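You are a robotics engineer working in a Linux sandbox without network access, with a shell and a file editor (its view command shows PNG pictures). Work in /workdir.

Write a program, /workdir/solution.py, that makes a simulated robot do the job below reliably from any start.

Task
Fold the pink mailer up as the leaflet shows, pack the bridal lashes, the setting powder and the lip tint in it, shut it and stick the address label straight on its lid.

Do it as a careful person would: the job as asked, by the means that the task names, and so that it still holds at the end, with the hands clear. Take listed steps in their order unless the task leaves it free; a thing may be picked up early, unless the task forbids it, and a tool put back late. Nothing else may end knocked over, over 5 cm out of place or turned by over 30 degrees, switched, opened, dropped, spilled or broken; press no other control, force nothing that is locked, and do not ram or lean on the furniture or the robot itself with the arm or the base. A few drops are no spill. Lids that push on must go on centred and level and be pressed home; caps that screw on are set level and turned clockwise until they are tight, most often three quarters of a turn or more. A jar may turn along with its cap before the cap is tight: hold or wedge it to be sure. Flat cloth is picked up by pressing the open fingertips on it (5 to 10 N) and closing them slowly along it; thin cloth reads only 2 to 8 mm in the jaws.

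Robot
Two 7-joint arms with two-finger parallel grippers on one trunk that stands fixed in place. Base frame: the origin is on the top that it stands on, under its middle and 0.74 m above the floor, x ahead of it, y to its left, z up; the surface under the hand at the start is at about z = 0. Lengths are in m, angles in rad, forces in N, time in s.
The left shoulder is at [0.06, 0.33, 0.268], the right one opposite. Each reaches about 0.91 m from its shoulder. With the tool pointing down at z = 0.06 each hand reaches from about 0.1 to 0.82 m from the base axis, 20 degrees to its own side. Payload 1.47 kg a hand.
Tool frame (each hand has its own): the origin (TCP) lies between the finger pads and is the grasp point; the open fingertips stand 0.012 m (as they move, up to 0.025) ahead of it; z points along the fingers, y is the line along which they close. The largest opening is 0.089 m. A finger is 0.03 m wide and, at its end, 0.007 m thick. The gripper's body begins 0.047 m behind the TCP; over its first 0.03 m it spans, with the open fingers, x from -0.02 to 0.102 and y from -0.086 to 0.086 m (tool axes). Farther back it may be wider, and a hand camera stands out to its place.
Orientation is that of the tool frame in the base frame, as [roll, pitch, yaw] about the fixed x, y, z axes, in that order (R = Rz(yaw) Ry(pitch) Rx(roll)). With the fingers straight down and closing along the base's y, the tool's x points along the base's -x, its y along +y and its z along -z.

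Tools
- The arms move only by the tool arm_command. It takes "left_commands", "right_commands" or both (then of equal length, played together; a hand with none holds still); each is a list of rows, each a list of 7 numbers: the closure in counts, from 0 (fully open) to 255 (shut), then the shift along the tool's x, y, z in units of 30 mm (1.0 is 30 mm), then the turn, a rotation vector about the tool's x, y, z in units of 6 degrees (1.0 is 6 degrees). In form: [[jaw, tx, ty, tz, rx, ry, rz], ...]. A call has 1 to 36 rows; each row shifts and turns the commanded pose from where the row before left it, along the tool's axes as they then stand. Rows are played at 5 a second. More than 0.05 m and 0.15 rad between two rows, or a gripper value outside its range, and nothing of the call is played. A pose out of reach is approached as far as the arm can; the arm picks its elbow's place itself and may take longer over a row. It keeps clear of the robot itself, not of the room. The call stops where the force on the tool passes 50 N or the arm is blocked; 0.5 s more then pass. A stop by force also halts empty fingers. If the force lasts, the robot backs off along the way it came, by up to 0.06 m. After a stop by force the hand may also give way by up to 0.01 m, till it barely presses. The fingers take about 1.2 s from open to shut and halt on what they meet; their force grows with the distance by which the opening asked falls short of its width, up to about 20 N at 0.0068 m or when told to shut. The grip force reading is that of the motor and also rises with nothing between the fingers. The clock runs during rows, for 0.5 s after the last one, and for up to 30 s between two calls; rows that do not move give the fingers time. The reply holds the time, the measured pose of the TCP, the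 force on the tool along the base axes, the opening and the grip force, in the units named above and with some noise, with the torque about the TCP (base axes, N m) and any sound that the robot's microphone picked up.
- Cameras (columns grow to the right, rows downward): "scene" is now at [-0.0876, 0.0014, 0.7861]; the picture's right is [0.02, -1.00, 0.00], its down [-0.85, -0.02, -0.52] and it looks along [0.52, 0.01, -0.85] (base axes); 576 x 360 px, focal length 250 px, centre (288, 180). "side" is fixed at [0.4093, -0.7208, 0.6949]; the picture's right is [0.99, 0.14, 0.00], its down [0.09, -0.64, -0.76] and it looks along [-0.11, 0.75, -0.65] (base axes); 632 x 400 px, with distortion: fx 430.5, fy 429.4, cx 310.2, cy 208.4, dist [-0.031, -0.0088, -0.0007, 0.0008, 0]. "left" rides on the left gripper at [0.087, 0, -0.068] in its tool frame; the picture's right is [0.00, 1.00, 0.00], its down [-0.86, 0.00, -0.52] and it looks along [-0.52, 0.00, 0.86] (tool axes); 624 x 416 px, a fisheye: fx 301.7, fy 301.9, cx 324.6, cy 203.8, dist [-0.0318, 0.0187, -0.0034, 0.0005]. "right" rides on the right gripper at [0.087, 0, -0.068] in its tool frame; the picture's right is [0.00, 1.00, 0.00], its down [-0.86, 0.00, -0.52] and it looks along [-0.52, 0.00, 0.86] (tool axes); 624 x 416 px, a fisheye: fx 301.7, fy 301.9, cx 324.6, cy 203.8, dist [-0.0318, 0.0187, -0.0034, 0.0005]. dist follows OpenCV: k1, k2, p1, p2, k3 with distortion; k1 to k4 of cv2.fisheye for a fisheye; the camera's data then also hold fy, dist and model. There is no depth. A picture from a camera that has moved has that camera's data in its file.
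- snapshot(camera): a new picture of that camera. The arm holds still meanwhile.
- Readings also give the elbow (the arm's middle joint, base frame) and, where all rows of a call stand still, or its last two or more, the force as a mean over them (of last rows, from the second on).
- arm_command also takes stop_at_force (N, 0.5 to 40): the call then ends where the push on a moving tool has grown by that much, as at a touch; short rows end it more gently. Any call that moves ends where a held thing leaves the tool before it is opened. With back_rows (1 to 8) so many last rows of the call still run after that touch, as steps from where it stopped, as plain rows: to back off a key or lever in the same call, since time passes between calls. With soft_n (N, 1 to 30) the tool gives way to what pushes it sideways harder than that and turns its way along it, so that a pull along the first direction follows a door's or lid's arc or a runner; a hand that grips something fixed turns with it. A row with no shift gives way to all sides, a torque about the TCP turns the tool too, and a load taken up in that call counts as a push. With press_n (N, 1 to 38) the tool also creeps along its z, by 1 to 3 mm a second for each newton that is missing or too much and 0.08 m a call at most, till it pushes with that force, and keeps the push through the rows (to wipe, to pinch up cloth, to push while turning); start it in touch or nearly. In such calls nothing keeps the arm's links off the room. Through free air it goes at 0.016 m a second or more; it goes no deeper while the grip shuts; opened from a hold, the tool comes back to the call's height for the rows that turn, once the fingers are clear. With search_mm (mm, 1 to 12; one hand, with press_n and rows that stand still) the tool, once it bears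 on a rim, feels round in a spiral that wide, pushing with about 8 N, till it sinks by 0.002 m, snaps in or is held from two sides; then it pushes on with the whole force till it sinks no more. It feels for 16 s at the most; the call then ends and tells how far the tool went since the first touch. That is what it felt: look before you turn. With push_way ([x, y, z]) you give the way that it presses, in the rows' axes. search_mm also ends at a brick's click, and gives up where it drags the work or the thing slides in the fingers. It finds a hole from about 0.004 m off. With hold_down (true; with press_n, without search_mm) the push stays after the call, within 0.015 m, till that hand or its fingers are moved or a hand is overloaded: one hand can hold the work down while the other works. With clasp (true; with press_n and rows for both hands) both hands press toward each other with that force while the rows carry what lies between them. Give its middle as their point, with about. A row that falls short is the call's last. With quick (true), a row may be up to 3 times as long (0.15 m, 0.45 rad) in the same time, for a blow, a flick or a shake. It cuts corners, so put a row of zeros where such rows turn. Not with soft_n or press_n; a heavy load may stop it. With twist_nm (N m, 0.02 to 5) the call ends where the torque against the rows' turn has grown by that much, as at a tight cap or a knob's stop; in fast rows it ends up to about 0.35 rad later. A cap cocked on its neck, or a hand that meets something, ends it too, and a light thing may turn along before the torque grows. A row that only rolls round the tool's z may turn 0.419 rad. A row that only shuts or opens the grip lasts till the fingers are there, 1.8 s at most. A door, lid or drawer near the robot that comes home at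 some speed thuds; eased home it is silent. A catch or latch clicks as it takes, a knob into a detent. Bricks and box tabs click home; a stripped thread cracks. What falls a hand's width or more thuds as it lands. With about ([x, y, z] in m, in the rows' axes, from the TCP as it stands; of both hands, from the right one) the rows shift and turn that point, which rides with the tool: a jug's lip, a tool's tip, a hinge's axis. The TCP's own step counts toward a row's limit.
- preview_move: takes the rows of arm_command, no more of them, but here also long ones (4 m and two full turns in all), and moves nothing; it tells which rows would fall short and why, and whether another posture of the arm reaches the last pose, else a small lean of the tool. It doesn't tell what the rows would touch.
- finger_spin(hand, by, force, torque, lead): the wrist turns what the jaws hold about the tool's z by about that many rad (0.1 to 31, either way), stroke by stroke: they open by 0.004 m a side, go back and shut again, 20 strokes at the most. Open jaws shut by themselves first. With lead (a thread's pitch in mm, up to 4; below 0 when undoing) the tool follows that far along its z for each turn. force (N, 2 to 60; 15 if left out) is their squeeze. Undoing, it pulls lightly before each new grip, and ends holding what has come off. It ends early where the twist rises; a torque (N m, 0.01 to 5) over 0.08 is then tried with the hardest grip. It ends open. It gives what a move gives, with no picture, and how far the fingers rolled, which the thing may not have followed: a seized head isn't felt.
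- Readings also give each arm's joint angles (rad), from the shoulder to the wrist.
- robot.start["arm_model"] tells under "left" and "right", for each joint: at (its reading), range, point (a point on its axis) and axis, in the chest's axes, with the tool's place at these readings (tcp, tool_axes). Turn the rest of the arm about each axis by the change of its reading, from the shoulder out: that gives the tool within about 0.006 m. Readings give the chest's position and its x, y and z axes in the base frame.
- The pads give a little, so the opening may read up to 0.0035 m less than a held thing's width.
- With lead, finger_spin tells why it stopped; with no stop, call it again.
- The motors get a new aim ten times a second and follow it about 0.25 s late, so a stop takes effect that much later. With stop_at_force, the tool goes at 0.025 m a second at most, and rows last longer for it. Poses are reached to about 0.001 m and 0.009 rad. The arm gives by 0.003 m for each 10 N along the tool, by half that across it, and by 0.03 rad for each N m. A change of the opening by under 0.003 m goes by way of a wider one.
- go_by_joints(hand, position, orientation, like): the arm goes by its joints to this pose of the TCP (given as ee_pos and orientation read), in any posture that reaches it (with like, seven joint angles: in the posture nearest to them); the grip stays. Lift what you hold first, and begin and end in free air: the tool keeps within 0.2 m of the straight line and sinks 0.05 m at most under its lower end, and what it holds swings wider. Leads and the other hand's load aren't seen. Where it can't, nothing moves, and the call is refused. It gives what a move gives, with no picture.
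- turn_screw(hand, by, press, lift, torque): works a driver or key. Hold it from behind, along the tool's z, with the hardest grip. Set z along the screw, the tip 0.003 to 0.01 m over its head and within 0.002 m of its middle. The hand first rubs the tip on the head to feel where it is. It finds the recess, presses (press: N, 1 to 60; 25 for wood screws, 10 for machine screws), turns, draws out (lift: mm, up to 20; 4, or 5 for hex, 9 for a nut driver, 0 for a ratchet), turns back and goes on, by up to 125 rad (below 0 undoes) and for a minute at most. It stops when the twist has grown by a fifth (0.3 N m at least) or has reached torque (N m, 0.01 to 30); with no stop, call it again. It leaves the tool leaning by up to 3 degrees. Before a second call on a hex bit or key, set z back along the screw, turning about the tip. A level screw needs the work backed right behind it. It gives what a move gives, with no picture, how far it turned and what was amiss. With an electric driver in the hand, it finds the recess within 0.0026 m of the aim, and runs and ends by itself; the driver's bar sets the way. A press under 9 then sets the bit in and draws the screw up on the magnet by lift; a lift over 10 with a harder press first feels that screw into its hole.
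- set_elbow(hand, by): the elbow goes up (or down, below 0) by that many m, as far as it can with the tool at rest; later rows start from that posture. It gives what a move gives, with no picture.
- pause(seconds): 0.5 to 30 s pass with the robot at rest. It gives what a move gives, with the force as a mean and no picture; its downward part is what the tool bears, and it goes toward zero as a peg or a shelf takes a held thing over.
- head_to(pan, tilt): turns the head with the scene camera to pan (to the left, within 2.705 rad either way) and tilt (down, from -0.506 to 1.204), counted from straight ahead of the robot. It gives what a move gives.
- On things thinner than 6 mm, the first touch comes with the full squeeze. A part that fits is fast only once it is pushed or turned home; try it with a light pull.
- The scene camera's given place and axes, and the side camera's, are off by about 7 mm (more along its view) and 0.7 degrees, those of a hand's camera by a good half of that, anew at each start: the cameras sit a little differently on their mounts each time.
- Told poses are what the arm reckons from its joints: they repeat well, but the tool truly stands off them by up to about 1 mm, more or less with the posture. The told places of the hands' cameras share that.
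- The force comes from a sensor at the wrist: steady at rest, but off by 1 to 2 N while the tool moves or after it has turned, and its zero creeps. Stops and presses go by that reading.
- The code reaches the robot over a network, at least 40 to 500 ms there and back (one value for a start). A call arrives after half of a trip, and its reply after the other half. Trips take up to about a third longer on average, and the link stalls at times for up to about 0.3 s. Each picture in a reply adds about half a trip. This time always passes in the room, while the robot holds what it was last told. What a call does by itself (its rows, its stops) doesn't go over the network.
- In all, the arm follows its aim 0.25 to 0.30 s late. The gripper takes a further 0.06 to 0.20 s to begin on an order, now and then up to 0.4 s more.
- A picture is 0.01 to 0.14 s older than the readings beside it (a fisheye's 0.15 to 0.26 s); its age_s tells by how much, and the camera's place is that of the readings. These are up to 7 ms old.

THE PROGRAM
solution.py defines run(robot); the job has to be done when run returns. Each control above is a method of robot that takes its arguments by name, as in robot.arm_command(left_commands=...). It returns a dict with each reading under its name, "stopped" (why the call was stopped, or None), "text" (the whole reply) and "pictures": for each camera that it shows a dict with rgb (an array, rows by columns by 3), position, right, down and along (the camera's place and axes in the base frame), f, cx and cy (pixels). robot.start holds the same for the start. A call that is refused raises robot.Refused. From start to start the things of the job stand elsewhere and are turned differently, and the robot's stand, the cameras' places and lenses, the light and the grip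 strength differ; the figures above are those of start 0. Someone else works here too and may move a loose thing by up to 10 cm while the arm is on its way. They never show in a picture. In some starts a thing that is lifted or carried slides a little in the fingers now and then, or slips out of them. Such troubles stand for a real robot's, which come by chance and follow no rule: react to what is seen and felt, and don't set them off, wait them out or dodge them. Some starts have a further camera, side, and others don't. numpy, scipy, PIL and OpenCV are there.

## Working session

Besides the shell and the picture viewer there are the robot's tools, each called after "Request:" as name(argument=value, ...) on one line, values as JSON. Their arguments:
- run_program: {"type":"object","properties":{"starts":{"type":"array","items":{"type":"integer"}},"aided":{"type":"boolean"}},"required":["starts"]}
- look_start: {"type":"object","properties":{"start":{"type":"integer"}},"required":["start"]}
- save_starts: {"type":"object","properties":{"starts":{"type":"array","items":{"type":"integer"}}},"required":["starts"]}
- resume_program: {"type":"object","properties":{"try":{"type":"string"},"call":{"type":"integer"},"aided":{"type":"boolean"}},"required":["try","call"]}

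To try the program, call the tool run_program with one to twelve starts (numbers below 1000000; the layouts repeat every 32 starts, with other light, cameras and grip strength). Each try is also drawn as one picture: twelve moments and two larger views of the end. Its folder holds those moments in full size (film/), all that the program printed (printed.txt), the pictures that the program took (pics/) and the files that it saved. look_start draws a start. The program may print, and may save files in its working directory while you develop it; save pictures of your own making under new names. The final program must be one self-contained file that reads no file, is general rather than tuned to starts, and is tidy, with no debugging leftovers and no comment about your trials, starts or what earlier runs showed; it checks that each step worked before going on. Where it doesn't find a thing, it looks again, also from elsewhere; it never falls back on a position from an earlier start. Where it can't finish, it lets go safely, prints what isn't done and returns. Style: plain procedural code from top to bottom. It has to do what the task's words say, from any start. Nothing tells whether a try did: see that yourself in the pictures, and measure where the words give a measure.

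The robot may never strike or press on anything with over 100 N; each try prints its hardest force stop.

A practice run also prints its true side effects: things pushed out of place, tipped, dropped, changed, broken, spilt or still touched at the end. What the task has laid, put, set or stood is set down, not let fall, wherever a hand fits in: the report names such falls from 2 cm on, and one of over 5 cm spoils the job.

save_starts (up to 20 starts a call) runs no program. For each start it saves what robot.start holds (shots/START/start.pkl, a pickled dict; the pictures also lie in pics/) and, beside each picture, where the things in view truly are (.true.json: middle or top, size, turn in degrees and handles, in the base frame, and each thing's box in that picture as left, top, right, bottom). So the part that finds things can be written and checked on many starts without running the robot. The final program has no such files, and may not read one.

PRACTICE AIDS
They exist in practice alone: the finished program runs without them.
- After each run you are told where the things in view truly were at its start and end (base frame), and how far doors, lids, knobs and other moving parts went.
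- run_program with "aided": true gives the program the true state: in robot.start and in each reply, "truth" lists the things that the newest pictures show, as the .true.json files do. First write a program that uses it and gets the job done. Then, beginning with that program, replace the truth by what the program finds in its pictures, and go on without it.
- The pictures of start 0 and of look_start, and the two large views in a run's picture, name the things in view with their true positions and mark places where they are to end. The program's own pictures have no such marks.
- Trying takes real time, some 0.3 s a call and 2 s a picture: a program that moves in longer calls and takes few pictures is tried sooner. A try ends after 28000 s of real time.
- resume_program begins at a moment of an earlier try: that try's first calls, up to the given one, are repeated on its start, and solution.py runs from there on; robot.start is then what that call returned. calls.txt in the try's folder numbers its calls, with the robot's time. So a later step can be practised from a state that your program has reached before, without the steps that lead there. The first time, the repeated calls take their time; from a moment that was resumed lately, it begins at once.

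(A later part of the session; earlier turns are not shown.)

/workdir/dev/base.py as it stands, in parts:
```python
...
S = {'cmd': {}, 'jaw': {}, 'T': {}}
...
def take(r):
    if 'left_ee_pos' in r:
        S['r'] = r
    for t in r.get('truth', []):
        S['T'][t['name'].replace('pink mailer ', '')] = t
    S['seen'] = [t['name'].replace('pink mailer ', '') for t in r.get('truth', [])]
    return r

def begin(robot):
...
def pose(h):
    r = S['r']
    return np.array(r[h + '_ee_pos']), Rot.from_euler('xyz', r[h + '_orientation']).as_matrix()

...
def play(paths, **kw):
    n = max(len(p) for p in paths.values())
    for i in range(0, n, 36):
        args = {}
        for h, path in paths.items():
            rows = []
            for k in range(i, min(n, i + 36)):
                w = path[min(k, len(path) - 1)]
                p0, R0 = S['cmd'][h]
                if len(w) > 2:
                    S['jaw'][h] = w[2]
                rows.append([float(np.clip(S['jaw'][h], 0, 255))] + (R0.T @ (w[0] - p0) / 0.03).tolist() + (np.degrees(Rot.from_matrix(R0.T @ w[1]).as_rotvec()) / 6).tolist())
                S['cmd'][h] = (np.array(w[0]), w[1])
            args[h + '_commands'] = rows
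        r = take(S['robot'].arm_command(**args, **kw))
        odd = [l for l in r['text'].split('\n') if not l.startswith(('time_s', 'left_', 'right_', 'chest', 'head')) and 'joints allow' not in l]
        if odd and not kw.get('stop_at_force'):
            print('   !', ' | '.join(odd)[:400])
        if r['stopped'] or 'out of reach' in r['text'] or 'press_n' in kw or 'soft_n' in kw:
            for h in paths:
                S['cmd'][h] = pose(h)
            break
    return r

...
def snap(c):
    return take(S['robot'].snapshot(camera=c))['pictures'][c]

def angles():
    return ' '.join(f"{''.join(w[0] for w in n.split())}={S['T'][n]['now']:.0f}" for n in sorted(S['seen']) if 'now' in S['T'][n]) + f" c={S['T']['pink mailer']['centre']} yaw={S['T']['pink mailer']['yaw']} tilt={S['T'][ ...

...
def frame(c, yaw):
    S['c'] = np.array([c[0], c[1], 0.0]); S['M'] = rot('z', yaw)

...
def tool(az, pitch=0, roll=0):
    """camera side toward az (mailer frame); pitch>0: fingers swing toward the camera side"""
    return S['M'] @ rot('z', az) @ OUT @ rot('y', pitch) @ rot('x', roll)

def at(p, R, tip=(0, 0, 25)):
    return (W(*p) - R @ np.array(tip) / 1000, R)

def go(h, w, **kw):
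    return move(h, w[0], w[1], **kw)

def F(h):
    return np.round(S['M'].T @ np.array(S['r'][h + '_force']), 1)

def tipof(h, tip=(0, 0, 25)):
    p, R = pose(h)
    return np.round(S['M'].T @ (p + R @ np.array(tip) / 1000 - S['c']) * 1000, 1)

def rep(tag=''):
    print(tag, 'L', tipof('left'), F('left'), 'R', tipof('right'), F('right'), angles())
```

```bash
cd /workdir && python3 - <<'E'
s=open('dev/base.py').read()
s=s.replace("""for n in sorted(S['seen']) if 'now' in S['T'][n])""","""for n in sorted(S['seen']) if abs(S['T'][n].get('now', 0)) > 0.6)""")
open('dev/base.py','w').write(s)
E
cat > dev/e1.py <<'E'
def run(robot):
    begin(robot)
    frame([0.304, 0.05], 93.7)
    RL = tool(180, 35)
    go('left', at((150, 20, 200), tool(-180+90-170, 0)), jaw=255)
    go('left', at((150, 20, 200), RL), jaw=255)
    go('left', at((60, 35, 20), RL, (-16, 0, 25)))
    go('left', at((60, 35, -4), RL, (-16, 0, 25)), step=0.004)
    rep('hold')
    RR = tool(0, 0, 5)
    print(S['M'].T @ RR)
    T = (0, 44.4, 12.5)
    X = -30
    go('right', at((-250, -130, 200), tool(50, 0)), jaw=0)
    go('right', at((X, -128, 30), RR, T))
    rep('air')
    go('right', at((X, -128, -0.7), RR, T), step=0.006)
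    def rp(t): print(t, tipof('right', T), F('right'), F('left'), angles())
    rp('down')
    for y in (-122, -121, -120, -119, -118):
        go('right', at((X, y, -0.7), RR, T), step=0.002)
        rp(y)
    L = 118 - 51.5
    for a in (2, 4, 8, 15, 25, 35, 45, 60):
        go('right', at((X, -51.5 - L * np.cos(np.radians(a)), -0.7 + L * np.sin(np.radians(min(a, 45)))), RR, T), step=0.003)
        rp(a)
    RR = tool(0, 0, 30)
    go('right', at((X, -85, 40), RR, T), step=0.005)
    for y in (-75, -85, -95, -105, -75, -53, -65, -75, -85, -95, -53, -40, -25, -40, -53, -65, -75):
        go('right', at((X, y, 40), RR, T), step=0.005)
        rp(y)
    take(robot.pause(seconds=10)); rp('10s')
    snap('side'); snap('left')
E
cat dev/base.py dev/e1.py > solution.py
```

```text
(no output)
```

Request:
run_program(starts=[0], aided=true)

```text
start 0: the program ran to its end; ended at 69 s after 41 calls; force stops 0; side effects: gift is still touched; picture: runs/008_start0/film.png
truly, at the start (base frame, m): pink mailer middle [0.304, 0.05, 0.002], turned 94.0 degrees; bridal lashes middle [0.377, -0.289, 0.013], turned 89.0 degrees; pink mailer inside top [0.3, 0.05, 0.003], turned 94.0 degrees; setting powder middle [0.221, -0.285, 0.013], turned 89.0 degrees; lip tint middle [0.299, -0.287, 0.014], turned 89.0 degrees; address label middle [0.313, 0.386, 0.076], turned 79.0 degrees; pink mailer right front ear middle [0.381, 0.168, 0.002], turned to -0.0 degrees (shut 90.0, open 0.0); pink mailer front wall middle [0.39, 0.056, 0.002], turned to 0.0 degrees (shut 90.0, open 0.0); pink mailer right outer wall middle [0.296, 0.178, 0.002], turned to -0.0 degrees (shut 90.0, open 0.0); order tray middle [0.297, -0.287, 0.006], turned 89.0 degrees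; pink mailer right wall top middle [0.294, 0.215, 0.002], turned to -0.0 degrees (shut 90.0, open 0.0); pink mailer left inner wall middle [0.317, -0.152, 0.002], turned to -0.0 degrees (shut 90.0, open 0.0); pink mailer right inner wall middle [0.291, 0.252, 0.002], turned to -0.0 degrees (shut 90.0, open 0.0); pink mailer left front ear middle [0.396, -0.057, 0.002], turned to -0.0 degrees (shut 90.0, open 0.0); pink mailer left wall top middle [0.315, -0.116, 0.002], turned to -0.0 degrees (shut 90.0, open 0.0); pink mailer right back ear middle [0.213, 0.157, 0.002], turned to 0.0 degrees (shut 90.0, open 0.0)
truly, at the end (base frame, m): pink mailer middle [0.304, 0.048, 0.002], turned 93.0 degrees; bridal lashes middle [0.377, -0.289, 0.013], turned 89.0 degrees; pink mailer inside top [0.3, 0.048, 0.003], turned 93.0 degrees; setting powder middle [0.221, -0.285, 0.013], turned 89.0 degrees; lip tint middle [0.299, -0.287, 0.014], turned 89.0 degrees; address label middle [0.313, 0.386, 0.076], turned 79.0 degrees; pink mailer right back ear middle [0.215, 0.157, 0.002], turned to 0.1 degrees (shut 90.0, open 0.0); pink mailer right outer wall middle [0.298, 0.176, 0.002], turned to 0.0 degrees (shut 90.0, open 0.0); pink mailer back wall middle [0.218, 0.044, 0.002], turned to 0.0 degrees (shut 90.0, open 0.0); pink mailer front wall middle [0.39, 0.053, 0.002], turned to -0.0 degrees (shut 90.0, open 0.0); pink mailer right wall top middle [0.297, 0.214, 0.002], turned to -0.0 degrees (shut 90.0, open 0.0); pink mailer left front ear middle [0.394, -0.06, 0.002], turned to -0.0 degrees (shut 90.0, open 0.0); pink mailer left outer wall middle [0.311, -0.079, 0.002], turned to 0.1 degrees (shut 90.0, open 0.0); pink mailer right front ear middle [0.384, 0.165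, 0.002], turned to 0.0 degrees (shut 90.0, open 0.0); pink mailer right lid wing middle [0.13, 0.148, 0.002], turned to 0.0 degrees (shut 90.0, open 0.0); pink mailer right inner wall middle [0.295, 0.251, 0.002], turned to -0.0 degrees (shut 90.0, open 0.0)
truly, parts that move: pink mailer right front ear turns from 90 (shut) to 0 (open) degrees: -0 at the start, -0 to -0 on the way, 0 at the end; pink mailer front wall turns from 90 (shut) to 0 (open) degrees: 0 at the start, 0 to 5.6 on the way, -0 at the end; pink mailer right outer wall turns from 90 (shut) to 0 (open) degrees: -0 at the start, -0 to -0 on the way, 0 at the end; pink mailer right wall top turns from 90 (shut) to 0 (open) degrees: -0 at the start, -0 to -0 on the way, -0 at the end; pink mailer left inner wall turns from 90 (shut) to 0 (open) degrees: -0 at the start, -0 to -0 on the way, -0 at the end; pink mailer right inner wall turns from 90 (shut) to 0 (open) degrees: -0 at the start, -0 to -0 on the way, -0 at the end; pink mailer left front ear turns from 90 (shut) to 0 (open) degrees: -0 at the start, -0 to -0 on the way, -0 at the end; pink mailer left wall top turns from 90 (shut) to 0 (open) degrees: -0 at the start, -0 to -0 on the way, -0 at the end
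tilt=0
4 [ -31.3 -120.4    3.9] [-2.2 -7.3 -0.3] [ 4.8  7.6 17.6] fw=2 c=[0.304, 0.049, 0.002] yaw=93.0 tilt=0
8 [ -31.5 -120.1    8.1] [-2.6 -6.7 -0.2] [ 4.8  7.7 17.5] fw=6 c=[0.304, 0.049, 0.002] yaw=93.0 tilt=0
15 [ -29.8 -115.1   16. ] [-2.1 -2.   0.4] [ 4.7  7.8 17.6]  c=[0.304, 0.049, 0.002] yaw=93.0 tilt=0
25 [ -29.8 -111.5   27.3] [-2.  -1.4  0.2] [ 4.4  7.5 17.4]  c=[0.304, 0.049, 0.002] yaw=93.0 tilt=0
35 [ -29.7 -105.8   38. ] [-1.9 -1.6  0.3] [ 4.6  7.5 17.2]  c=[0.304, 0.049, 0.002] yaw=93.0 tilt=0
45 [-29.9 -98.9  45.9] [-1.9 -1.9  0.6] [ 4.6  7.2 17.4]  c=[0.304, 0.049, 0.002] yaw=93.0 tilt=0
60 [-29.1 -84.8  46.1] [-2.  -1.5  0.1] [ 4.4  7.  16.9]  c=[0.304, 0.049, 0.002] yaw=93.0 tilt=0
-75 [-29.9 -75.4  40.2] [-1.7 -0.9  0.2] [ 4.1  6.7 16.9]  c=[0.304, 0.049, 0.002] yaw=93.0 tilt=0
-85 [-30.  -85.2  40. ] [-1.6 -0.6  0.5] [ 4.1  6.7 16.8]  c=[0.304, 0.049, 0.002] yaw=93.0 tilt=0
-95 [-30.3 -95.2  40. ] [-2.  -0.8  0.3] [ 4.4  6.8 16.9]  c=[0.304, 0.049, 0.002] yaw=93.0 tilt=0
-105 [ -29.7 -105.5   40.4] [-1.6 -0.7  0.5] [ 4.1  6.6 16.7]  c=[0.304, 0.049, 0.002] yaw=93.0 tilt=0
-75 [-29.3 -75.8  39.8] [-1.2 -0.3  0.5] [ 4.   6.4 16.3]  c=[0.304, 0.049, 0.002] yaw=93.0 tilt=0
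-53 [-30.1 -53.3  39.6] [-1.9 -1.1  0.7] [ 4.1  6.2 16.4]  c=[0.304, 0.049, 0.002] yaw=93.0 tilt=0
-65 [-29.4 -65.4  40.2] [-1.2 -0.6  0.3] [ 4.1  6.5 16.6]  c=[0.304, 0.049, 0.002] yaw=93.0 tilt=0
-75 [-29.6 -75.8  40.3] [-1.5 -0.4  0.4] [ 4.1  6.2 16.5]  c=[0.304, 0.049, 0.002] yaw=93.0 tilt=0
-85 [-29.7 -85.5  39.9] [-1.5 -0.6  0.3] [ 4.   6.4 16.5]  c=[0.304, 0.049, 0.002] yaw=93.0 tilt=0
-95 [-30.2 -95.2  40.1] [-1.4 -0.8  0.6] [ 4.   6.1 16.3]  c=[0.304, 0.049, 0.002] yaw=93.0 tilt=0
-53 [-30.2 -53.3  40.2] [-1.7 -0.8  0.8] [ 3.9  6.2 16.2]  c=[0.304, 0.049, 0.002] yaw=93.0 tilt=0
-40 [-29.7 -40.8  39.9] [-1.4 -0.7  0.2] [ 4.   6.3 16.5]  c=[0.304, 0.049, 0.002] yaw=93.0 tilt=0
-25 [-29.7 -25.6  40. ] [-1.8 -1.1  0.5] [ 4.1  5.9 16.3]  c=[0.304, 0.049, 0.002] yaw=93.0 tilt=0
-40 [-30.1 -40.8  40.3] [-1.2 -0.7  0.7] [ 4.   6.2 16.2]  c=[0.304, 0.049, 0.002] yaw=93.0 tilt=0
-53 [-30.1 -54.2  39.9] [-1.3 -0.7  0.4] [ 4.2  6.1 16.3]  c=[0.304, 0.049, 0.002] yaw=93.0 tilt=0
-65 [-30.1 -66.2  40.4] [-1.1 -0.9  0.5] [ 4.   5.9 16.1]  c=[0.304, 0.049, 0.002] yaw=93.0 tilt=0
-75 [-30.2 -76.3  40. ] [-1.2 -0.7  0.5] [ 3.9  5.7 16.1]  c=[0.304, 0.049, 0.002] yaw=93.0 tilt=0
10s [-30.1 -76.2  40.1] [-1.3 -0.6  0.5] [ 3.6  5.2 15.5]  c=[0.304, 0.048, 0.002] yaw=93.0 tilt=0
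```

```bash
cd /workdir; head -13 runs/008_start0/printed.txt
```

```text
hold L [46.4 34.6 10.4] [ 6.   8.3 18.4] R [-317.5  -57.1  296.5] [-0.3 -0.2  0. ]  c=[0.304, 0.05, 0.002] yaw=94.0 tilt=0
[[ 1.      0.     -0.    ]
 [ 0.     -0.9962  0.0872]
 [ 0.     -0.0872 -0.9962]]
air L [46.3 34.3 10.4] [ 5.1  7.6 17.4] R [-29.2 -82.6  21.2] [-1.7 -1.7  0.3]  c=[0.305, 0.05, 0.002] yaw=94.0 tilt=0
down [ -29.3 -129.3    0.7] [-2.5 -1.7  3.3] [ 5.3  7.5 17.5]  c=[0.305, 0.05, 0.002] yaw=94.0 tilt=0
-122 [ -30.  -122.6    1.2] [-1.5 -3.4  3.7] [ 5.4  7.2 17.5]  c=[0.305, 0.05, 0.002] yaw=94.0 tilt=0
-121 [ -29.9 -122.4    1.1] [-2.5 -4.2  4.6] [ 5.3  7.3 17.3]  c=[0.305, 0.05, 0.002] yaw=94.0 tilt=0
-120 [ -30.  -121.7    1.2] [-2.3 -5.4  2.8] [ 5.3  7.4 17.3]  c=[0.305, 0.05, 0.002] yaw=94.0 tilt=0
-119 [ -30.1 -121.7    1.3] [-2.3 -5.5  2.6] [ 5.3  7.3 17.4]  c=[0.305, 0.05, 0.002] yaw=94.0 tilt=0
-118 [ -30.8 -121.1    1.2] [-1.8 -8.   1.3] [ 5.3  7.3 17.5]  c=[0.304, 0.049, 0.002] yaw=93.0 tilt=0
2 [ -31.4 -120.8    2.1] [-2.7 -7.2  0. ] [ 5.2  7.5 17.6]  c=[0.304, 0.049, 0.002] yaw=93.0 tilt=0
4 [ -31.3 -120.4    3.9] [-2.2 -7.3 -0.3] [ 4.8  7.6 17.6] fw=2 c=[0.304, 0.049, 0.002] yaw=93.0 tilt=0
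```

```bash
cd /workdir && cat > dev/e1.py <<'E'
def run(robot):
    begin(robot)
    frame([0.304, 0.05], 93.7)
    RL = tool(180, 35)
    go('left', at((150, 20, 200), tool(-180+90-170, 0)), jaw=255)
    go('left', at((150, 20, 200), RL), jaw=255)
    go('left', at((50, 35, 20), RL, (-16, 0, 25)))
    go('left', at((50, 35, -4), RL, (-16, 0, 25)), step=0.004)
    RR = tool(-90, 8)
    T = (-16, 0, 25)
    X = -25
    go('right', at((-250, -130, 200), tool(50, 0)), jaw=255)
    go('right', at((X, -128, 30), RR, T))
    f0 = F('right')
    def rp(t):
        take(robot.pause(seconds=0.5)); print(t, tipof('right', T), F('right') - f0, S['T']['front wall']['now'], S['T']['pink mailer']['centre'])
    rp('air'); f0 = F('right')
    go('right', at((X, -128, -1), RR, T), step=0.006)
    rp('down')
    for y in (-121, -119, -117):
        go('right', at((X, y, -1), RR, T), step=0.002)
        rp(y)
    L = 117 - 51.5
    for a in (2, 4, 6, 8, 11, 15, 20, 25, 35, 45, 60):
        go('right', at((X, -51.5 - L * np.cos(np.radians(a)), -1 + L * np.sin(np.radians(min(a, 40)))), RR, T), step=0.003)
        rp(a)
    if S['T']['front wall']['now'] < 5: return
    RR = tool(-90, -20)
    go('right', at((X, -85, 40), RR, T), step=0.005)
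    for y in (-75, -85, -95, -105, -75, -53, -65, -75, -85, -95, -53, -40, -25, -40, -53, -65, -75):
        go('right', at((X, y, 40), RR, T), step=0.005)
        rp(y)
    take(robot.pause(seconds=10)); rp('10s')
    snap('side'); snap('left')
E
cat dev/base.py dev/e1.py > solution.py
```

```text
(no output)
```

Request:
run_program(starts=[0], aided=true)

```text
start 0: the program ran to its end; ended at 54 s after 37 calls; force stops 1, the hardest at 50 N; side effects: gift is still touched; picture: runs/009_start0/film.png
truly, at the start (base frame, m): pink mailer middle [0.304, 0.05, 0.002], turned 94.0 degrees; bridal lashes middle [0.377, -0.289, 0.013], turned 89.0 degrees; pink mailer inside top [0.3, 0.05, 0.003], turned 94.0 degrees; setting powder middle [0.221, -0.285, 0.013], turned 89.0 degrees; lip tint middle [0.299, -0.287, 0.014], turned 89.0 degrees; address label middle [0.313, 0.386, 0.076], turned 79.0 degrees; pink mailer right front ear middle [0.381, 0.168, 0.002], turned to -0.0 degrees (shut 90.0, open 0.0); pink mailer front wall middle [0.39, 0.056, 0.002], turned to 0.0 degrees (shut 90.0, open 0.0); pink mailer right outer wall middle [0.296, 0.178, 0.002], turned to -0.0 degrees (shut 90.0, open 0.0); order tray middle [0.297, -0.287, 0.006], turned 89.0 degrees; pink mailer right wall top middle [0.294, 0.215, 0.002], turned to -0.0 degrees (shut 90.0, open 0.0); pink mailer left inner wall middle [0.317, -0.152, 0.002], turned to -0.0 degrees (shut 90.0, open 0.0); pink mailer right inner wall middle [0.291, 0.252, 0.002], turned to -0.0 degrees (shut 90.0, open 0.0); pink mailer left front ear middle [0.396, -0.057, 0.002], turned to -0.0 degrees (shut 90.0, open 0.0); pink mailer left wall top middle [0.315, -0.116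, 0.002], turned to -0.0 degrees (shut 90.0, open 0.0); pink mailer right back ear middle [0.213, 0.157, 0.002], turned to 0.0 degrees (shut 90.0, open 0.0)
truly, at the end (base frame, m): pink mailer middle [0.303, 0.049, 0.002], turned 92.0 degrees; bridal lashes middle [0.377, -0.289, 0.013], turned 89.0 degrees; pink mailer inside top [0.299, 0.049, 0.003], turned 92.0 degrees; setting powder middle [0.221, -0.285, 0.013], turned 89.0 degrees; lip tint middle [0.299, -0.287, 0.014], turned 89.0 degrees; address label middle [0.313, 0.386, 0.076], turned 79.0 degrees; pink mailer front wall middle [0.389, 0.053, 0.002], turned to -0.0 degrees (shut 90.0, open 0.0); pink mailer back wall middle [0.217, 0.045, 0.002], turned to 0.0 degrees (shut 90.0, open 0.0); pink mailer right back ear middle [0.214, 0.158, 0.002], turned to 0.1 degrees (shut 90.0, open 0.0); pink mailer right outer wall middle [0.298, 0.177, 0.002], turned to 0.0 degrees (shut 90.0, open 0.0); pink mailer left front ear middle [0.392, -0.06, 0.002], turned to 0.1 degrees (shut 90.0, open 0.0); pink mailer right wall top middle [0.296, 0.215, 0.002], turned to -0.0 degrees (shut 90.0, open 0.0); pink mailer right front ear middle [0.383, 0.165, 0.002], turned to 0.0 degrees (shut 90.0, open 0.0); pink mailer lid middle [0.133, 0.042, 0.002], turned to -0.0 degrees (shut 90.0, open 0.0); pink mailer right lid wing middle [0.129, 0.149, 0.002], turned to 0.0 degrees (shut 90.0, open 0.0); pink mailer left outer wall middle [0.308, -0.079, 0.002], turned to 0.0 degrees (shut 90.0, open 0.0)
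truly, parts that move: pink mailer right front ear turns from 90 (shut) to 0 (open) degrees: -0 at the start, -0 to -0 on the way, 0 at the end; pink mailer front wall turns from 90 (shut) to 0 (open) degrees: 0 at the start, 0 to 10 on the way, -0 at the end; pink mailer right outer wall turns from 90 (shut) to 0 (open) degrees: -0 at the start, -0 to -0 on the way, 0 at the end; pink mailer right wall top turns from 90 (shut) to 0 (open) degrees: -0 at the start, -0 to -0 on the way, -0 at the end; pink mailer left inner wall turns from 90 (shut) to 0 (open) degrees: -0 at the start, -0 to -0 on the way, -0 at the end; pink mailer right inner wall turns from 90 (shut) to 0 (open) degrees: -0 at the start, -0 to -0 on the way, -0 at the end; pink mailer left front ear turns from 90 (shut) to 0 (open) degrees: -0 at the start, -0 to 0.1 on the way, 0.1 at the end; pink mailer left wall top turns from 90 (shut) to 0 (open) degrees: -0 at the start, -0 to -0 on the way, -0 at the end
air [ -25.  -128.    30.2] [-0.1 -0.3  0.1] -0.0 [0.305, 0.05, 0.002]
down [ -25.2 -128.4    0.3] [-0.9 -0.2  1.8] -0.0 [0.305, 0.05, 0.002]
-121 [ -24.5 -121.5    0.2] [ 1.7 -0.7  2.2] -0.0 [0.305, 0.05, 0.002]
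-119 [ -25.4 -121.2    0.3] [ 1.7 -3.6  1.5] -0.0 [0.304, 0.05, 0.002]
-117 [ -26.1 -120.5    0.4] [ 0.6 -5.5  1.3] -0.0 [0.304, 0.049, 0.002]
2 [ -27.4 -119.9    0.9] [-0.2 -4.8 -0.4] 0.4 [0.303, 0.049, 0.002]
4 [ -27.5 -119.4    3.4] [-0.3 -5.  -0.4] 2.5 [0.303, 0.049, 0.002]
6 [ -27.7 -119.3    5.1] [ 0.4 -4.4 -0.7] 3.8 [0.303, 0.049, 0.002]
8 [ -27.8 -119.     7.2] [-0.5 -5.8 -1.2] 5.5 [0.303, 0.049, 0.002]
11 [ -27.8 -118.7   10.1] [-1.  -5.5 -1.4] 8.1 [0.303, 0.049, 0.002]
15 [ -27.6 -117.6   14.8] [-0.8 -5.7 -0.1] 10.0 [0.303, 0.049, 0.002]
   ! stops so far: 1, the hardest at 50 N | stopped in row 2 (left hand): the force on the tool passed its limit at 50 N (the readings are from after the stop); the commanded pose is now the measured one
20 [ -27.6 -115.6   19.4] [ 0.2 -0.1 -0.4] -0.0 [0.303, 0.049, 0.002]
   ! stops so far: 1, the hardest at 50 N
25 [ -25.1 -110.7   26.9] [ 0.   0.1 -0.4] -0.0 [0.303, 0.049, 0.002]
   ! stops so far: 1, the hardest at 50 N
35 [ -25.3 -105.3   35.7] [-0.2 -0.2 -0.2] -0.0 [0.303, 0.049, 0.002]
   ! stops so far: 1, the hardest at 50 N
45 [-25.2 -97.4  40.9] [ 0.5  0.  -0.4] -0.0 [0.303, 0.049, 0.002]
   ! stops so far: 1, the hardest at 50 N
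60 [-25.5 -83.9  41. ] [ 0.1 -0.2  0. ] -0.0 [0.303, 0.049, 0.002]
```

```bash
cd /workdir && sed -i "s/and 'joints allow' not in l\]/and 'joints allow' not in l and not l.startswith('stops so far')]/" dev/base.py && cat > dev/e1.py <<'E'
def run(robot):
    begin(robot)
    frame([0.304, 0.05], 93.7)
    RL = tool(-135, 45)
    go('left', at((150, 20, 200), tool(-180+90-170, 0)), jaw=255)
    go('left', at((100, 20, 200), tool(-170, 20)), jaw=255)
    go('left', at((30, 0, 20), RL, (-16, 0, 25)))
    go('left', at((30, 0, -5), RL, (-16, 0, 25)), step=0.004)
    RR = tool(-90, 2)
    T = (-16, 0, 25)
    X = 0
    go('right', at((-250, -130, 200), tool(50, 0)), jaw=255)
    go('right', at((X, -128, 30), RR, T))
    f0 = F('right')
    def rp(t):
        print(t, tipof('right', T), F('right') - f0, F('left'), S['T']['front wall']['now'], S['T']['pink mailer']['centre'])
    rp('air'); f0 = F('right')
    go('right', at((X, -128, -2), RR, T), step=0.006)
    rp('down')
    for y, z in ((-119, -2), (-116, -1), (-115, 1), (-114, 4), (-113, 7), (-112, 10), (-111, 13), (-110, 16), (-108, 20), (-104, 25), (-95, 30), (-85, 35)):
        go('right', at((X, y, z), RR, T), step=0.004)
        rp(y)
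    if S['T']['front wall']['now'] < 5: return
    RR = tool(-90, -20)
    go('right', at((X, -85, 40), RR, T), step=0.005)
    for y in (-75, -85, -95, -105, -125, -75, -53, -65, -75, -85, -95, -53, -40, -25, -40, -53, -65, -75):
        go('right', at((X, y, 40), RR, T), step=0.005)
        rp(y)
    take(robot.pause(seconds=10)); rp('10s')
    snap('side'); snap('left')
E
cat dev/base.py dev/e1.py > solution.py
```

```text
(no output)
```

Request:
run_program(starts=[0], aided=true)

```text
start 0: the program ran to its end; ended at 33 s after 19 calls; force stops 0; side effects: gift is still touched; picture: runs/010_start0/film.png
truly, at the start (base frame, m): pink mailer middle [0.304, 0.05, 0.002], turned 94.0 degrees; bridal lashes middle [0.377, -0.289, 0.013], turned 89.0 degrees; pink mailer inside top [0.3, 0.05, 0.003], turned 94.0 degrees; setting powder middle [0.221, -0.285, 0.013], turned 89.0 degrees; lip tint middle [0.299, -0.287, 0.014], turned 89.0 degrees; address label middle [0.313, 0.386, 0.076], turned 79.0 degrees; pink mailer right front ear middle [0.381, 0.168, 0.002], turned to -0.0 degrees (shut 90.0, open 0.0); pink mailer front wall middle [0.39, 0.056, 0.002], turned to 0.0 degrees (shut 90.0, open 0.0); pink mailer right outer wall middle [0.296, 0.178, 0.002], turned to -0.0 degrees (shut 90.0, open 0.0); order tray middle [0.297, -0.287, 0.006], turned 89.0 degrees; pink mailer right wall top middle [0.294, 0.215, 0.002], turned to -0.0 degrees (shut 90.0, open 0.0); pink mailer left inner wall middle [0.317, -0.152, 0.002], turned to -0.0 degrees (shut 90.0, open 0.0); pink mailer right inner wall middle [0.291, 0.252, 0.002], turned to -0.0 degrees (shut 90.0, open 0.0); pink mailer left front ear middle [0.396,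 -0.057, 0.002], turned to -0.0 degrees (shut 90.0, open 0.0); pink mailer left wall top middle [0.315, -0.116, 0.002], turned to -0.0 degrees (shut 90.0, open 0.0); pink mailer right back ear middle [0.213, 0.157, 0.002], turned to 0.0 degrees (shut 90.0, open 0.0)
truly, at the end (base frame, m): pink mailer middle [0.305, 0.049, 0.002], turned 94.0 degrees; bridal lashes middle [0.377, -0.289, 0.013], turned 89.0 degrees; pink mailer inside top [0.301, 0.049, 0.003], turned 94.0 degrees; setting powder middle [0.221, -0.285, 0.013], turned 89.0 degrees; lip tint middle [0.299, -0.287, 0.014], turned 89.0 degrees; address label middle [0.313, 0.386, 0.076], turned 79.0 degrees; pink mailer front wall middle [0.39, 0.055, 0.002], turned to 0.0 degrees (shut 90.0, open 0.0); pink mailer back wall middle [0.219, 0.044, 0.002], turned to 0.0 degrees (shut 90.0, open 0.0); pink mailer right outer wall middle [0.296, 0.177, 0.002], turned to 0.0 degrees (shut 90.0, open 0.0); pink mailer right back ear middle [0.213, 0.156, 0.002], turned to 0.0 degrees (shut 90.0, open 0.0); pink mailer right front ear middle [0.382, 0.167, 0.002], turned to 0.0 degrees (shut 90.0, open 0.0); pink mailer left front ear middle [0.396, -0.058, 0.002], turned to 0.0 degrees (shut 90.0, open 0.0); pink mailer right wall top middle [0.294, 0.215, 0.002], turned to -0.0 degrees (shut 90.0, open 0.0); pink mailer left outer wall middle [0.313, -0.078, 0.002], turned to 0.0 degrees (shut 90.0, open 0.0); pink mailer left back ear middle [0.227, -0.069, 0.002], turned to 0.0 degrees (shut 90.0, open 0.0); pink mailer right inner wall middle [0.292, 0.252, 0.002], turned to -0.0 degrees (shut 90.0, open 0.0)
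truly, parts that move: pink mailer right front ear turns from 90 (shut) to 0 (open) degrees: -0 at the start, -0 to -0 on the way, 0 at the end; pink mailer front wall turns from 90 (shut) to 0 (open) degrees: 0 at the start, 0 to 0 on the way, 0 at the end; pink mailer right outer wall turns from 90 (shut) to 0 (open) degrees: -0 at the start, -0 to -0 on the way, 0 at the end; pink mailer right wall top turns from 90 (shut) to 0 (open) degrees: -0 at the start, -0 to -0 on the way, -0 at the end; pink mailer left inner wall turns from 90 (shut) to 0 (open) degrees: -0 at the start, -0 to -0 on the way, -0 at the end; pink mailer right inner wall turns from 90 (shut) to 0 (open) degrees: -0 at the start, -0 to -0 on the way, -0 at the end; pink mailer left front ear turns from 90 (shut) to 0 (open) degrees: -0 at the start, -0 to -0 on the way, 0 at the end; pink mailer left wall top turns from 90 (shut) to 0 (open) degrees: -0 at the start, -0 to -0 on the way, -0 at the end
air [  -0.  -128.5   30.3] [0. 0. 0.] [ 6.7  4.1 15.7] 0.0 [0.305, 0.049, 0.002]
down [  -0.3 -128.3    0.3] [-1.5  2.4  5.1] [ 7.1  4.3 15.7] 0.0 [0.305, 0.049, 0.002]
-119 [   0.  -121.2    0.4] [-0.1 -2.   2.7] [ 6.9  4.  15.6] 0.0 [0.305, 0.049, 0.002]
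-116 [  -0.  -117.3    0.2] [ 0.2 -1.6  2. ] [ 7.1  4.2 15.7] 0.0 [0.305, 0.049, 0.002]
-115 [  -0.1 -114.8    1.1] [ 0.6  0.  -0.4] [ 7.   4.3 15.8] 0.0 [0.305, 0.049, 0.002]
-114 [   0.2 -113.9    3.9] [ 0.6  0.6 -0.1] [ 6.9  4.2 15.8] 0.0 [0.305, 0.049, 0.002]
-113 [   0.3 -113.     7.3] [-0.1  0.  -0.1] [ 6.7  4.2 15.8] 0.0 [0.305, 0.049, 0.002]
-112 [   0.1 -112.5   10.1] [ 0.1 -0.1 -0.3] [ 6.7  4.2 15.4] 0.0 [0.305, 0.049, 0.002]
-111 [  -0.  -111.7   13.5] [ 0.3  0.2 -0.8] [ 7.   4.2 15.9] 0.0 [0.305, 0.049, 0.002]
-110 [   0.1 -110.5   16.8] [ 0.1  0.  -0.4] [ 6.7  4.1 15.6] 0.0 [0.305, 0.049, 0.002]
-108 [  -0.4 -108.5   19.9] [ 0.2  0.2 -0.6] [ 6.6  4.1 15.6] 0.0 [0.305, 0.049, 0.002]
-104 [  -0.3 -104.5   24.7] [ 0.4 -0.1  0.1] [ 6.5  4.2 15.4] 0.0 [0.305, 0.049, 0.002]
-95 [ -0.2 -95.3  29.7] [ 0.2  0.1 -0.3] [ 6.8  4.1 15.6] 0.0 [0.305, 0.049, 0.002]
-85 [  0.1 -84.9  35.5] [ 0.3  0.  -0.2] [ 6.7  4.1 15.8] 0.0 [0.305, 0.049, 0.002]
```

```bash
cd /workdir && sed -i "s/    X = 0/    X = 22/" dev/e1.py && cat dev/base.py dev/e1.py > solution.py
```

```text
(no output)
```

Request:
run_program(starts=[0], aided=true)

```text
start 0: the program ran to its end; ended at 73 s after 41 calls; force stops 0; side effects: gift is still touched; picture: runs/011_start0/film.png
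truly, at the start (base frame, m): pink mailer middle [0.304, 0.05, 0.002], turned 94.0 degrees; bridal lashes middle [0.377, -0.289, 0.013], turned 89.0 degrees; pink mailer inside top [0.3, 0.05, 0.003], turned 94.0 degrees; setting powder middle [0.221, -0.285, 0.013], turned 89.0 degrees; lip tint middle [0.299, -0.287, 0.014], turned 89.0 degrees; address label middle [0.313, 0.386, 0.076], turned 79.0 degrees; pink mailer right front ear middle [0.381, 0.168, 0.002], turned to -0.0 degrees (shut 90.0, open 0.0); pink mailer front wall middle [0.39, 0.056, 0.002], turned to 0.0 degrees (shut 90.0, open 0.0); pink mailer right outer wall middle [0.296, 0.178, 0.002], turned to -0.0 degrees (shut 90.0, open 0.0); order tray middle [0.297, -0.287, 0.006], turned 89.0 degrees; pink mailer right wall top middle [0.294, 0.215, 0.002], turned to -0.0 degrees (shut 90.0, open 0.0); pink mailer left inner wall middle [0.317, -0.152, 0.002], turned to -0.0 degrees (shut 90.0, open 0.0); pink mailer right inner wall middle [0.291, 0.252, 0.002], turned to -0.0 degrees (shut 90.0, open 0.0); pink mailer left front ear middle [0.396, -0.057, 0.002], turned to -0.0 degrees (shut 90.0, open 0.0); pink mailer left wall top middle [0.315, -0.116, 0.002], turned to -0.0 degrees (shut 90.0, open 0.0); pink mailer right back ear middle [0.213, 0.157, 0.002], turned to 0.0 degrees (shut 90.0, open 0.0)
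truly, at the end (base frame, m): pink mailer middle [0.301, 0.049, 0.002], turned 93.0 degrees; bridal lashes middle [0.377, -0.289, 0.013], turned 89.0 degrees; pink mailer inside top [0.297, 0.048, 0.003], turned 93.0 degrees; setting powder middle [0.221, -0.285, 0.013], turned 89.0 degrees; lip tint middle [0.299, -0.287, 0.014], turned 89.0 degrees; address label middle [0.313, 0.386, 0.076], turned 79.0 degrees; pink mailer front wall middle [0.386, 0.053, 0.005], turned to 5.2 degrees (shut 90.0, open 0.0); pink mailer back wall middle [0.215, 0.044, 0.002], turned to 0.0 degrees (shut 90.0, open 0.0); pink mailer right outer wall middle [0.294, 0.176, 0.002], turned to 0.5 degrees (shut 90.0, open 0.0); pink mailer right front ear middle [0.379, 0.165, 0.005], turned to 0.0 degrees (shut 90.0, open 0.0); pink mailer right back ear middle [0.211, 0.157, 0.002], turned to 0.0 degrees (shut 90.0, open 0.0); pink mailer right wall top middle [0.292, 0.214, 0.002], turned to -0.0 degrees (shut 90.0, open 0.0); pink mailer left front ear middle [0.391, -0.06, 0.005], turned to 0.0 degrees (shut 90.0, open 0.0); pink mailer left outer wall middle [0.307, -0.079, 0.002], turned to 0.0 degrees (shut 90.0, open 0.0); pink mailer right inner wall middle [0.29, 0.251, 0.002], turned to -0.0 degrees (shut 90.0, open 0.0); pink mailer left back ear middle [0.222, -0.068, 0.002], turned to 0.0 degrees (shut 90.0, open 0.0)
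truly, parts that move: pink mailer right front ear turns from 90 (shut) to 0 (open) degrees: -0 at the start, -0 to -0 on the way, 0 at the end; pink mailer front wall turns from 90 (shut) to 0 (open) degrees: 0 at the start, 0 to 22.7 on the way, 5.2 at the end; pink mailer right outer wall turns from 90 (shut) to 0 (open) degrees: -0 at the start, -0 to 0.5 on the way, 0.5 at the end; pink mailer right wall top turns from 90 (shut) to 0 (open) degrees: -0 at the start, -0 to -0 on the way, -0 at the end; pink mailer left inner wall turns from 90 (shut) to 0 (open) degrees: -0 at the start, -0 to -0 on the way, -0 at the end; pink mailer right inner wall turns from 90 (shut) to 0 (open) degrees: -0 at the start, -0 to -0 on the way, -0 at the end; pink mailer left front ear turns from 90 (shut) to 0 (open) degrees: -0 at the start, -0 to -0 on the way, 0 at the end; pink mailer left wall top turns from 90 (shut) to 0 (open) degrees: -0 at the start, -0 to -0 on the way, -0 at the end
02]
-116 [  21.6 -120.6    0.6] [ 0.7 -6.9 -0.2] [ 6.6  4.5 15.7] 0.2 [0.304, 0.05, 0.002]
-115 [  21.  -119.9    2. ] [ 0.8 -7.6 -0.7] [ 6.5  5.1 15.5] 1.3 [0.303, 0.049, 0.002]
-114 [  21.  -119.6    5. ] [ 0.7 -8.  -1.1] [ 6.6  4.8 15.6] 3.8 [0.303, 0.049, 0.002]
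-113 [  20.  -118.7    7.8] [-0.1 -8.4 -1. ] [ 6.   5.4 16.1] 5.7 [0.302, 0.049, 0.002]
-112 [  20.5 -118.    10.5] [-0.7 -9.2 -1.5] [ 5.4  5.6 15.4] 8.0 [0.302, 0.049, 0.002]
-111 [  20.3 -117.5   13.6] [-0.6 -9.1 -1.8] [ 5.5  5.6 15.5] 10.6 [0.302, 0.049, 0.002]
-110 [  20.1 -116.8   16.3] [ -0.1 -10.   -1.8] [ 5.4  5.7 15.4] 13.1 [0.302, 0.049, 0.002]
-108 [  20.  -115.3   20.8] [ -0.3 -10.2  -1.4] [ 5.3  5.9 15.5] 16.7 [0.302, 0.049, 0.002]
-104 [  19.8 -112.2   27.4] [ -0.5 -12.    0.3] [ 4.9  6.5 15.5] 22.7 [0.301, 0.049, 0.002]
-95 [ 21.9 -95.4  30.5] [-0.1 -0.2 -0.5] [ 5.5  6.7 15.9] 5.1 [0.3, 0.049, 0.002]
-85 [ 22.3 -86.   35.2] [ 0.1 -0.1 -0.3] [ 5.4  6.6 15.7] 5.1 [0.3, 0.049, 0.002]
-75 [ 22.2 -75.8  40.2] [0.4 0.  0. ] [ 5.2  6.5 15.4] 5.2 [0.3, 0.049, 0.002]
-85 [ 21.9 -85.7  40.7] [ 0.4  0.2 -0.1] [ 5.   6.5 15.6] 5.2 [0.3, 0.049, 0.002]
-95 [ 22.4 -95.3  40.4] [0.7 0.1 0.3] [ 5.   6.2 15.6] 5.2 [0.3, 0.049, 0.002]
-105 [  21.8 -105.2   39.8] [0.5 0.6 0. ] [ 4.9  6.4 15.5] 5.2 [0.3, 0.049, 0.002]
-125 [  21.9 -125.5   40. ] [0.4 0.3 0. ] [ 5.1  6.3 15.6] 5.2 [0.3, 0.049, 0.002]
-75 [ 21.9 -74.9  40. ] [0.5 0.3 0.1] [ 4.9  6.3 15.7] 5.2 [0.3, 0.049, 0.002]
-53 [ 22.3 -53.8  40. ] [0.4 0.1 0. ] [ 4.6  6.2 15.4] 5.2 [0.3, 0.049, 0.002]
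-65 [ 22.3 -65.3  39.4] [0.3 0.2 0.3] [ 4.9  6.2 15.5] 5.2 [0.3, 0.049, 0.002]
-75 [ 22.4 -75.1  40.3] [0.2 0.  0. ] [ 4.6  6.3 15.5] 5.2 [0.3, 0.049, 0.002]
-85 [ 21.9 -85.5  39.9] [0.5 0.3 0.3] [ 4.6  6.2 15.6] 5.2 [0.3, 0.049, 0.002]
-95 [ 21.9 -95.   39.6] [0.5 0.2 0. ] [ 4.6  6.2 15.5] 5.2 [0.3, 0.049, 0.002]
-53 [ 22.5 -53.2  39.7] [0.5 0.  0.2] [ 4.6  6.2 15.3] 5.2 [0.301, 0.049, 0.002]
-40 [ 22.  -39.6  40. ] [0.6 0.  0.2] [ 4.7  6.1 15.7] 5.2 [0.301, 0.049, 0.002]
-25 [ 22.2 -25.   39.8] [0.5 0.3 0.2] [ 4.6  6.  15.5] 5.2 [0.301, 0.049, 0.002]
-40 [ 22.1 -39.7  39.8] [0.7 0.  0.1] [ 4.5  5.9 15.5] 5.2 [0.301, 0.049, 0.002]
-53 [ 22.5 -53.5  39.9] [0.4 0.1 0.1] [ 4.7  6.1 15.6] 5.2 [0.301, 0.049, 0.002]
-65 [ 21.7 -64.9  39.1] [0.1 0.2 0.3] [ 4.6  5.9 15.5] 5.2 [0.301, 0.049, 0.002]
-75 [ 22.1 -75.1  39.8] [0.6 0.7 0.6] [ 4.3  5.9 15.3] 5.2 [0.301, 0.049, 0.002]
10s [ 22.1 -75.2  39.9] [0.7 0.4 0.6] [ 4.1  5.8 15.3] 5.2 [0.301, 0.049, 0.002]
```

```bash
cd /workdir
cat > dev/e1.py <<'E'
def run(robot):
    begin(robot)
    frame([0.3005, 0.049], 93.2)
    RL = tool(-135, 45)
    go('left', at((32, 0, 10), RL, (-16, 0, 25)))
    go('left', at((50, 35, 10), RL, (-16, 0, 25)))
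    go('left', at((50, 35, -5), RL, (-16, 0, 25)), step=0.004)
    def rp(t):
        print(t, tipof('right', T), F('right') - f0, F('left'), angles())
    RR = tool(0, 0, 40)
    T = (0, 44.4, 12.5)
    X = -40
    go('right', at((X, -135, 50), RR, T), jaw=0)
    f0 = F('right')
    go('right', at((X, -128, 3.5), RR, T), step=0.01)
    for y, z in ((-118, 3.5), (-115, 4), (-112, 8), (-108, 12), (-100, 20), (-90, 30), (-100, 20), (-115, 10), (-85, 40), (-53, 45), (-60, 45), (-70, 45), (-85, 45), (-53, 45)):
        go('right', at((X, y, z), RR, T), step=0.005)
        rp(y)
    RR = tool(0, 0, 55)
    for y, z in ((-53, 45), (-30, 45), (-70, 45), (-20, 42), (-70, 45)):
        go('right', at((X, y, z), RR, T), step=0.005)
        rp(y)
    take(robot.pause(seconds=10)); rp('10s')
    snap('side'); snap('left')
    RR = tool(0, 0, 0); T = (0, 0, 25)
    go('right', at((-140, -100, 100), RR, T), jaw=255)
    go('right', at((-140, 20, 10), RR, T))
    f0 = F('right')
    go('right', at((-140, 20, 0), RR, T), step=0.004); rp('on card')
    for x in (-135, -125, -115, -125, -140):
        go('right', at((x, 20, 0), RR, T), step=0.002); rp(x)
    go('left', at((50, 35, 30), RL, (-16, 0, 25)))
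    for x in (-135, -125, -115, -125, -140):
        go('right', at((x, 20, 0), RR, T), step=0.002); rp(x)
E
cat dev/base.py dev/e1.py > solution.py; sed -n 17,20p runs/011_start0/calls.txt
```

```text
17 29.8 s arm_command
18 31.3 s arm_command
19 32.7 s arm_command
20 34.2 s arm_command
```

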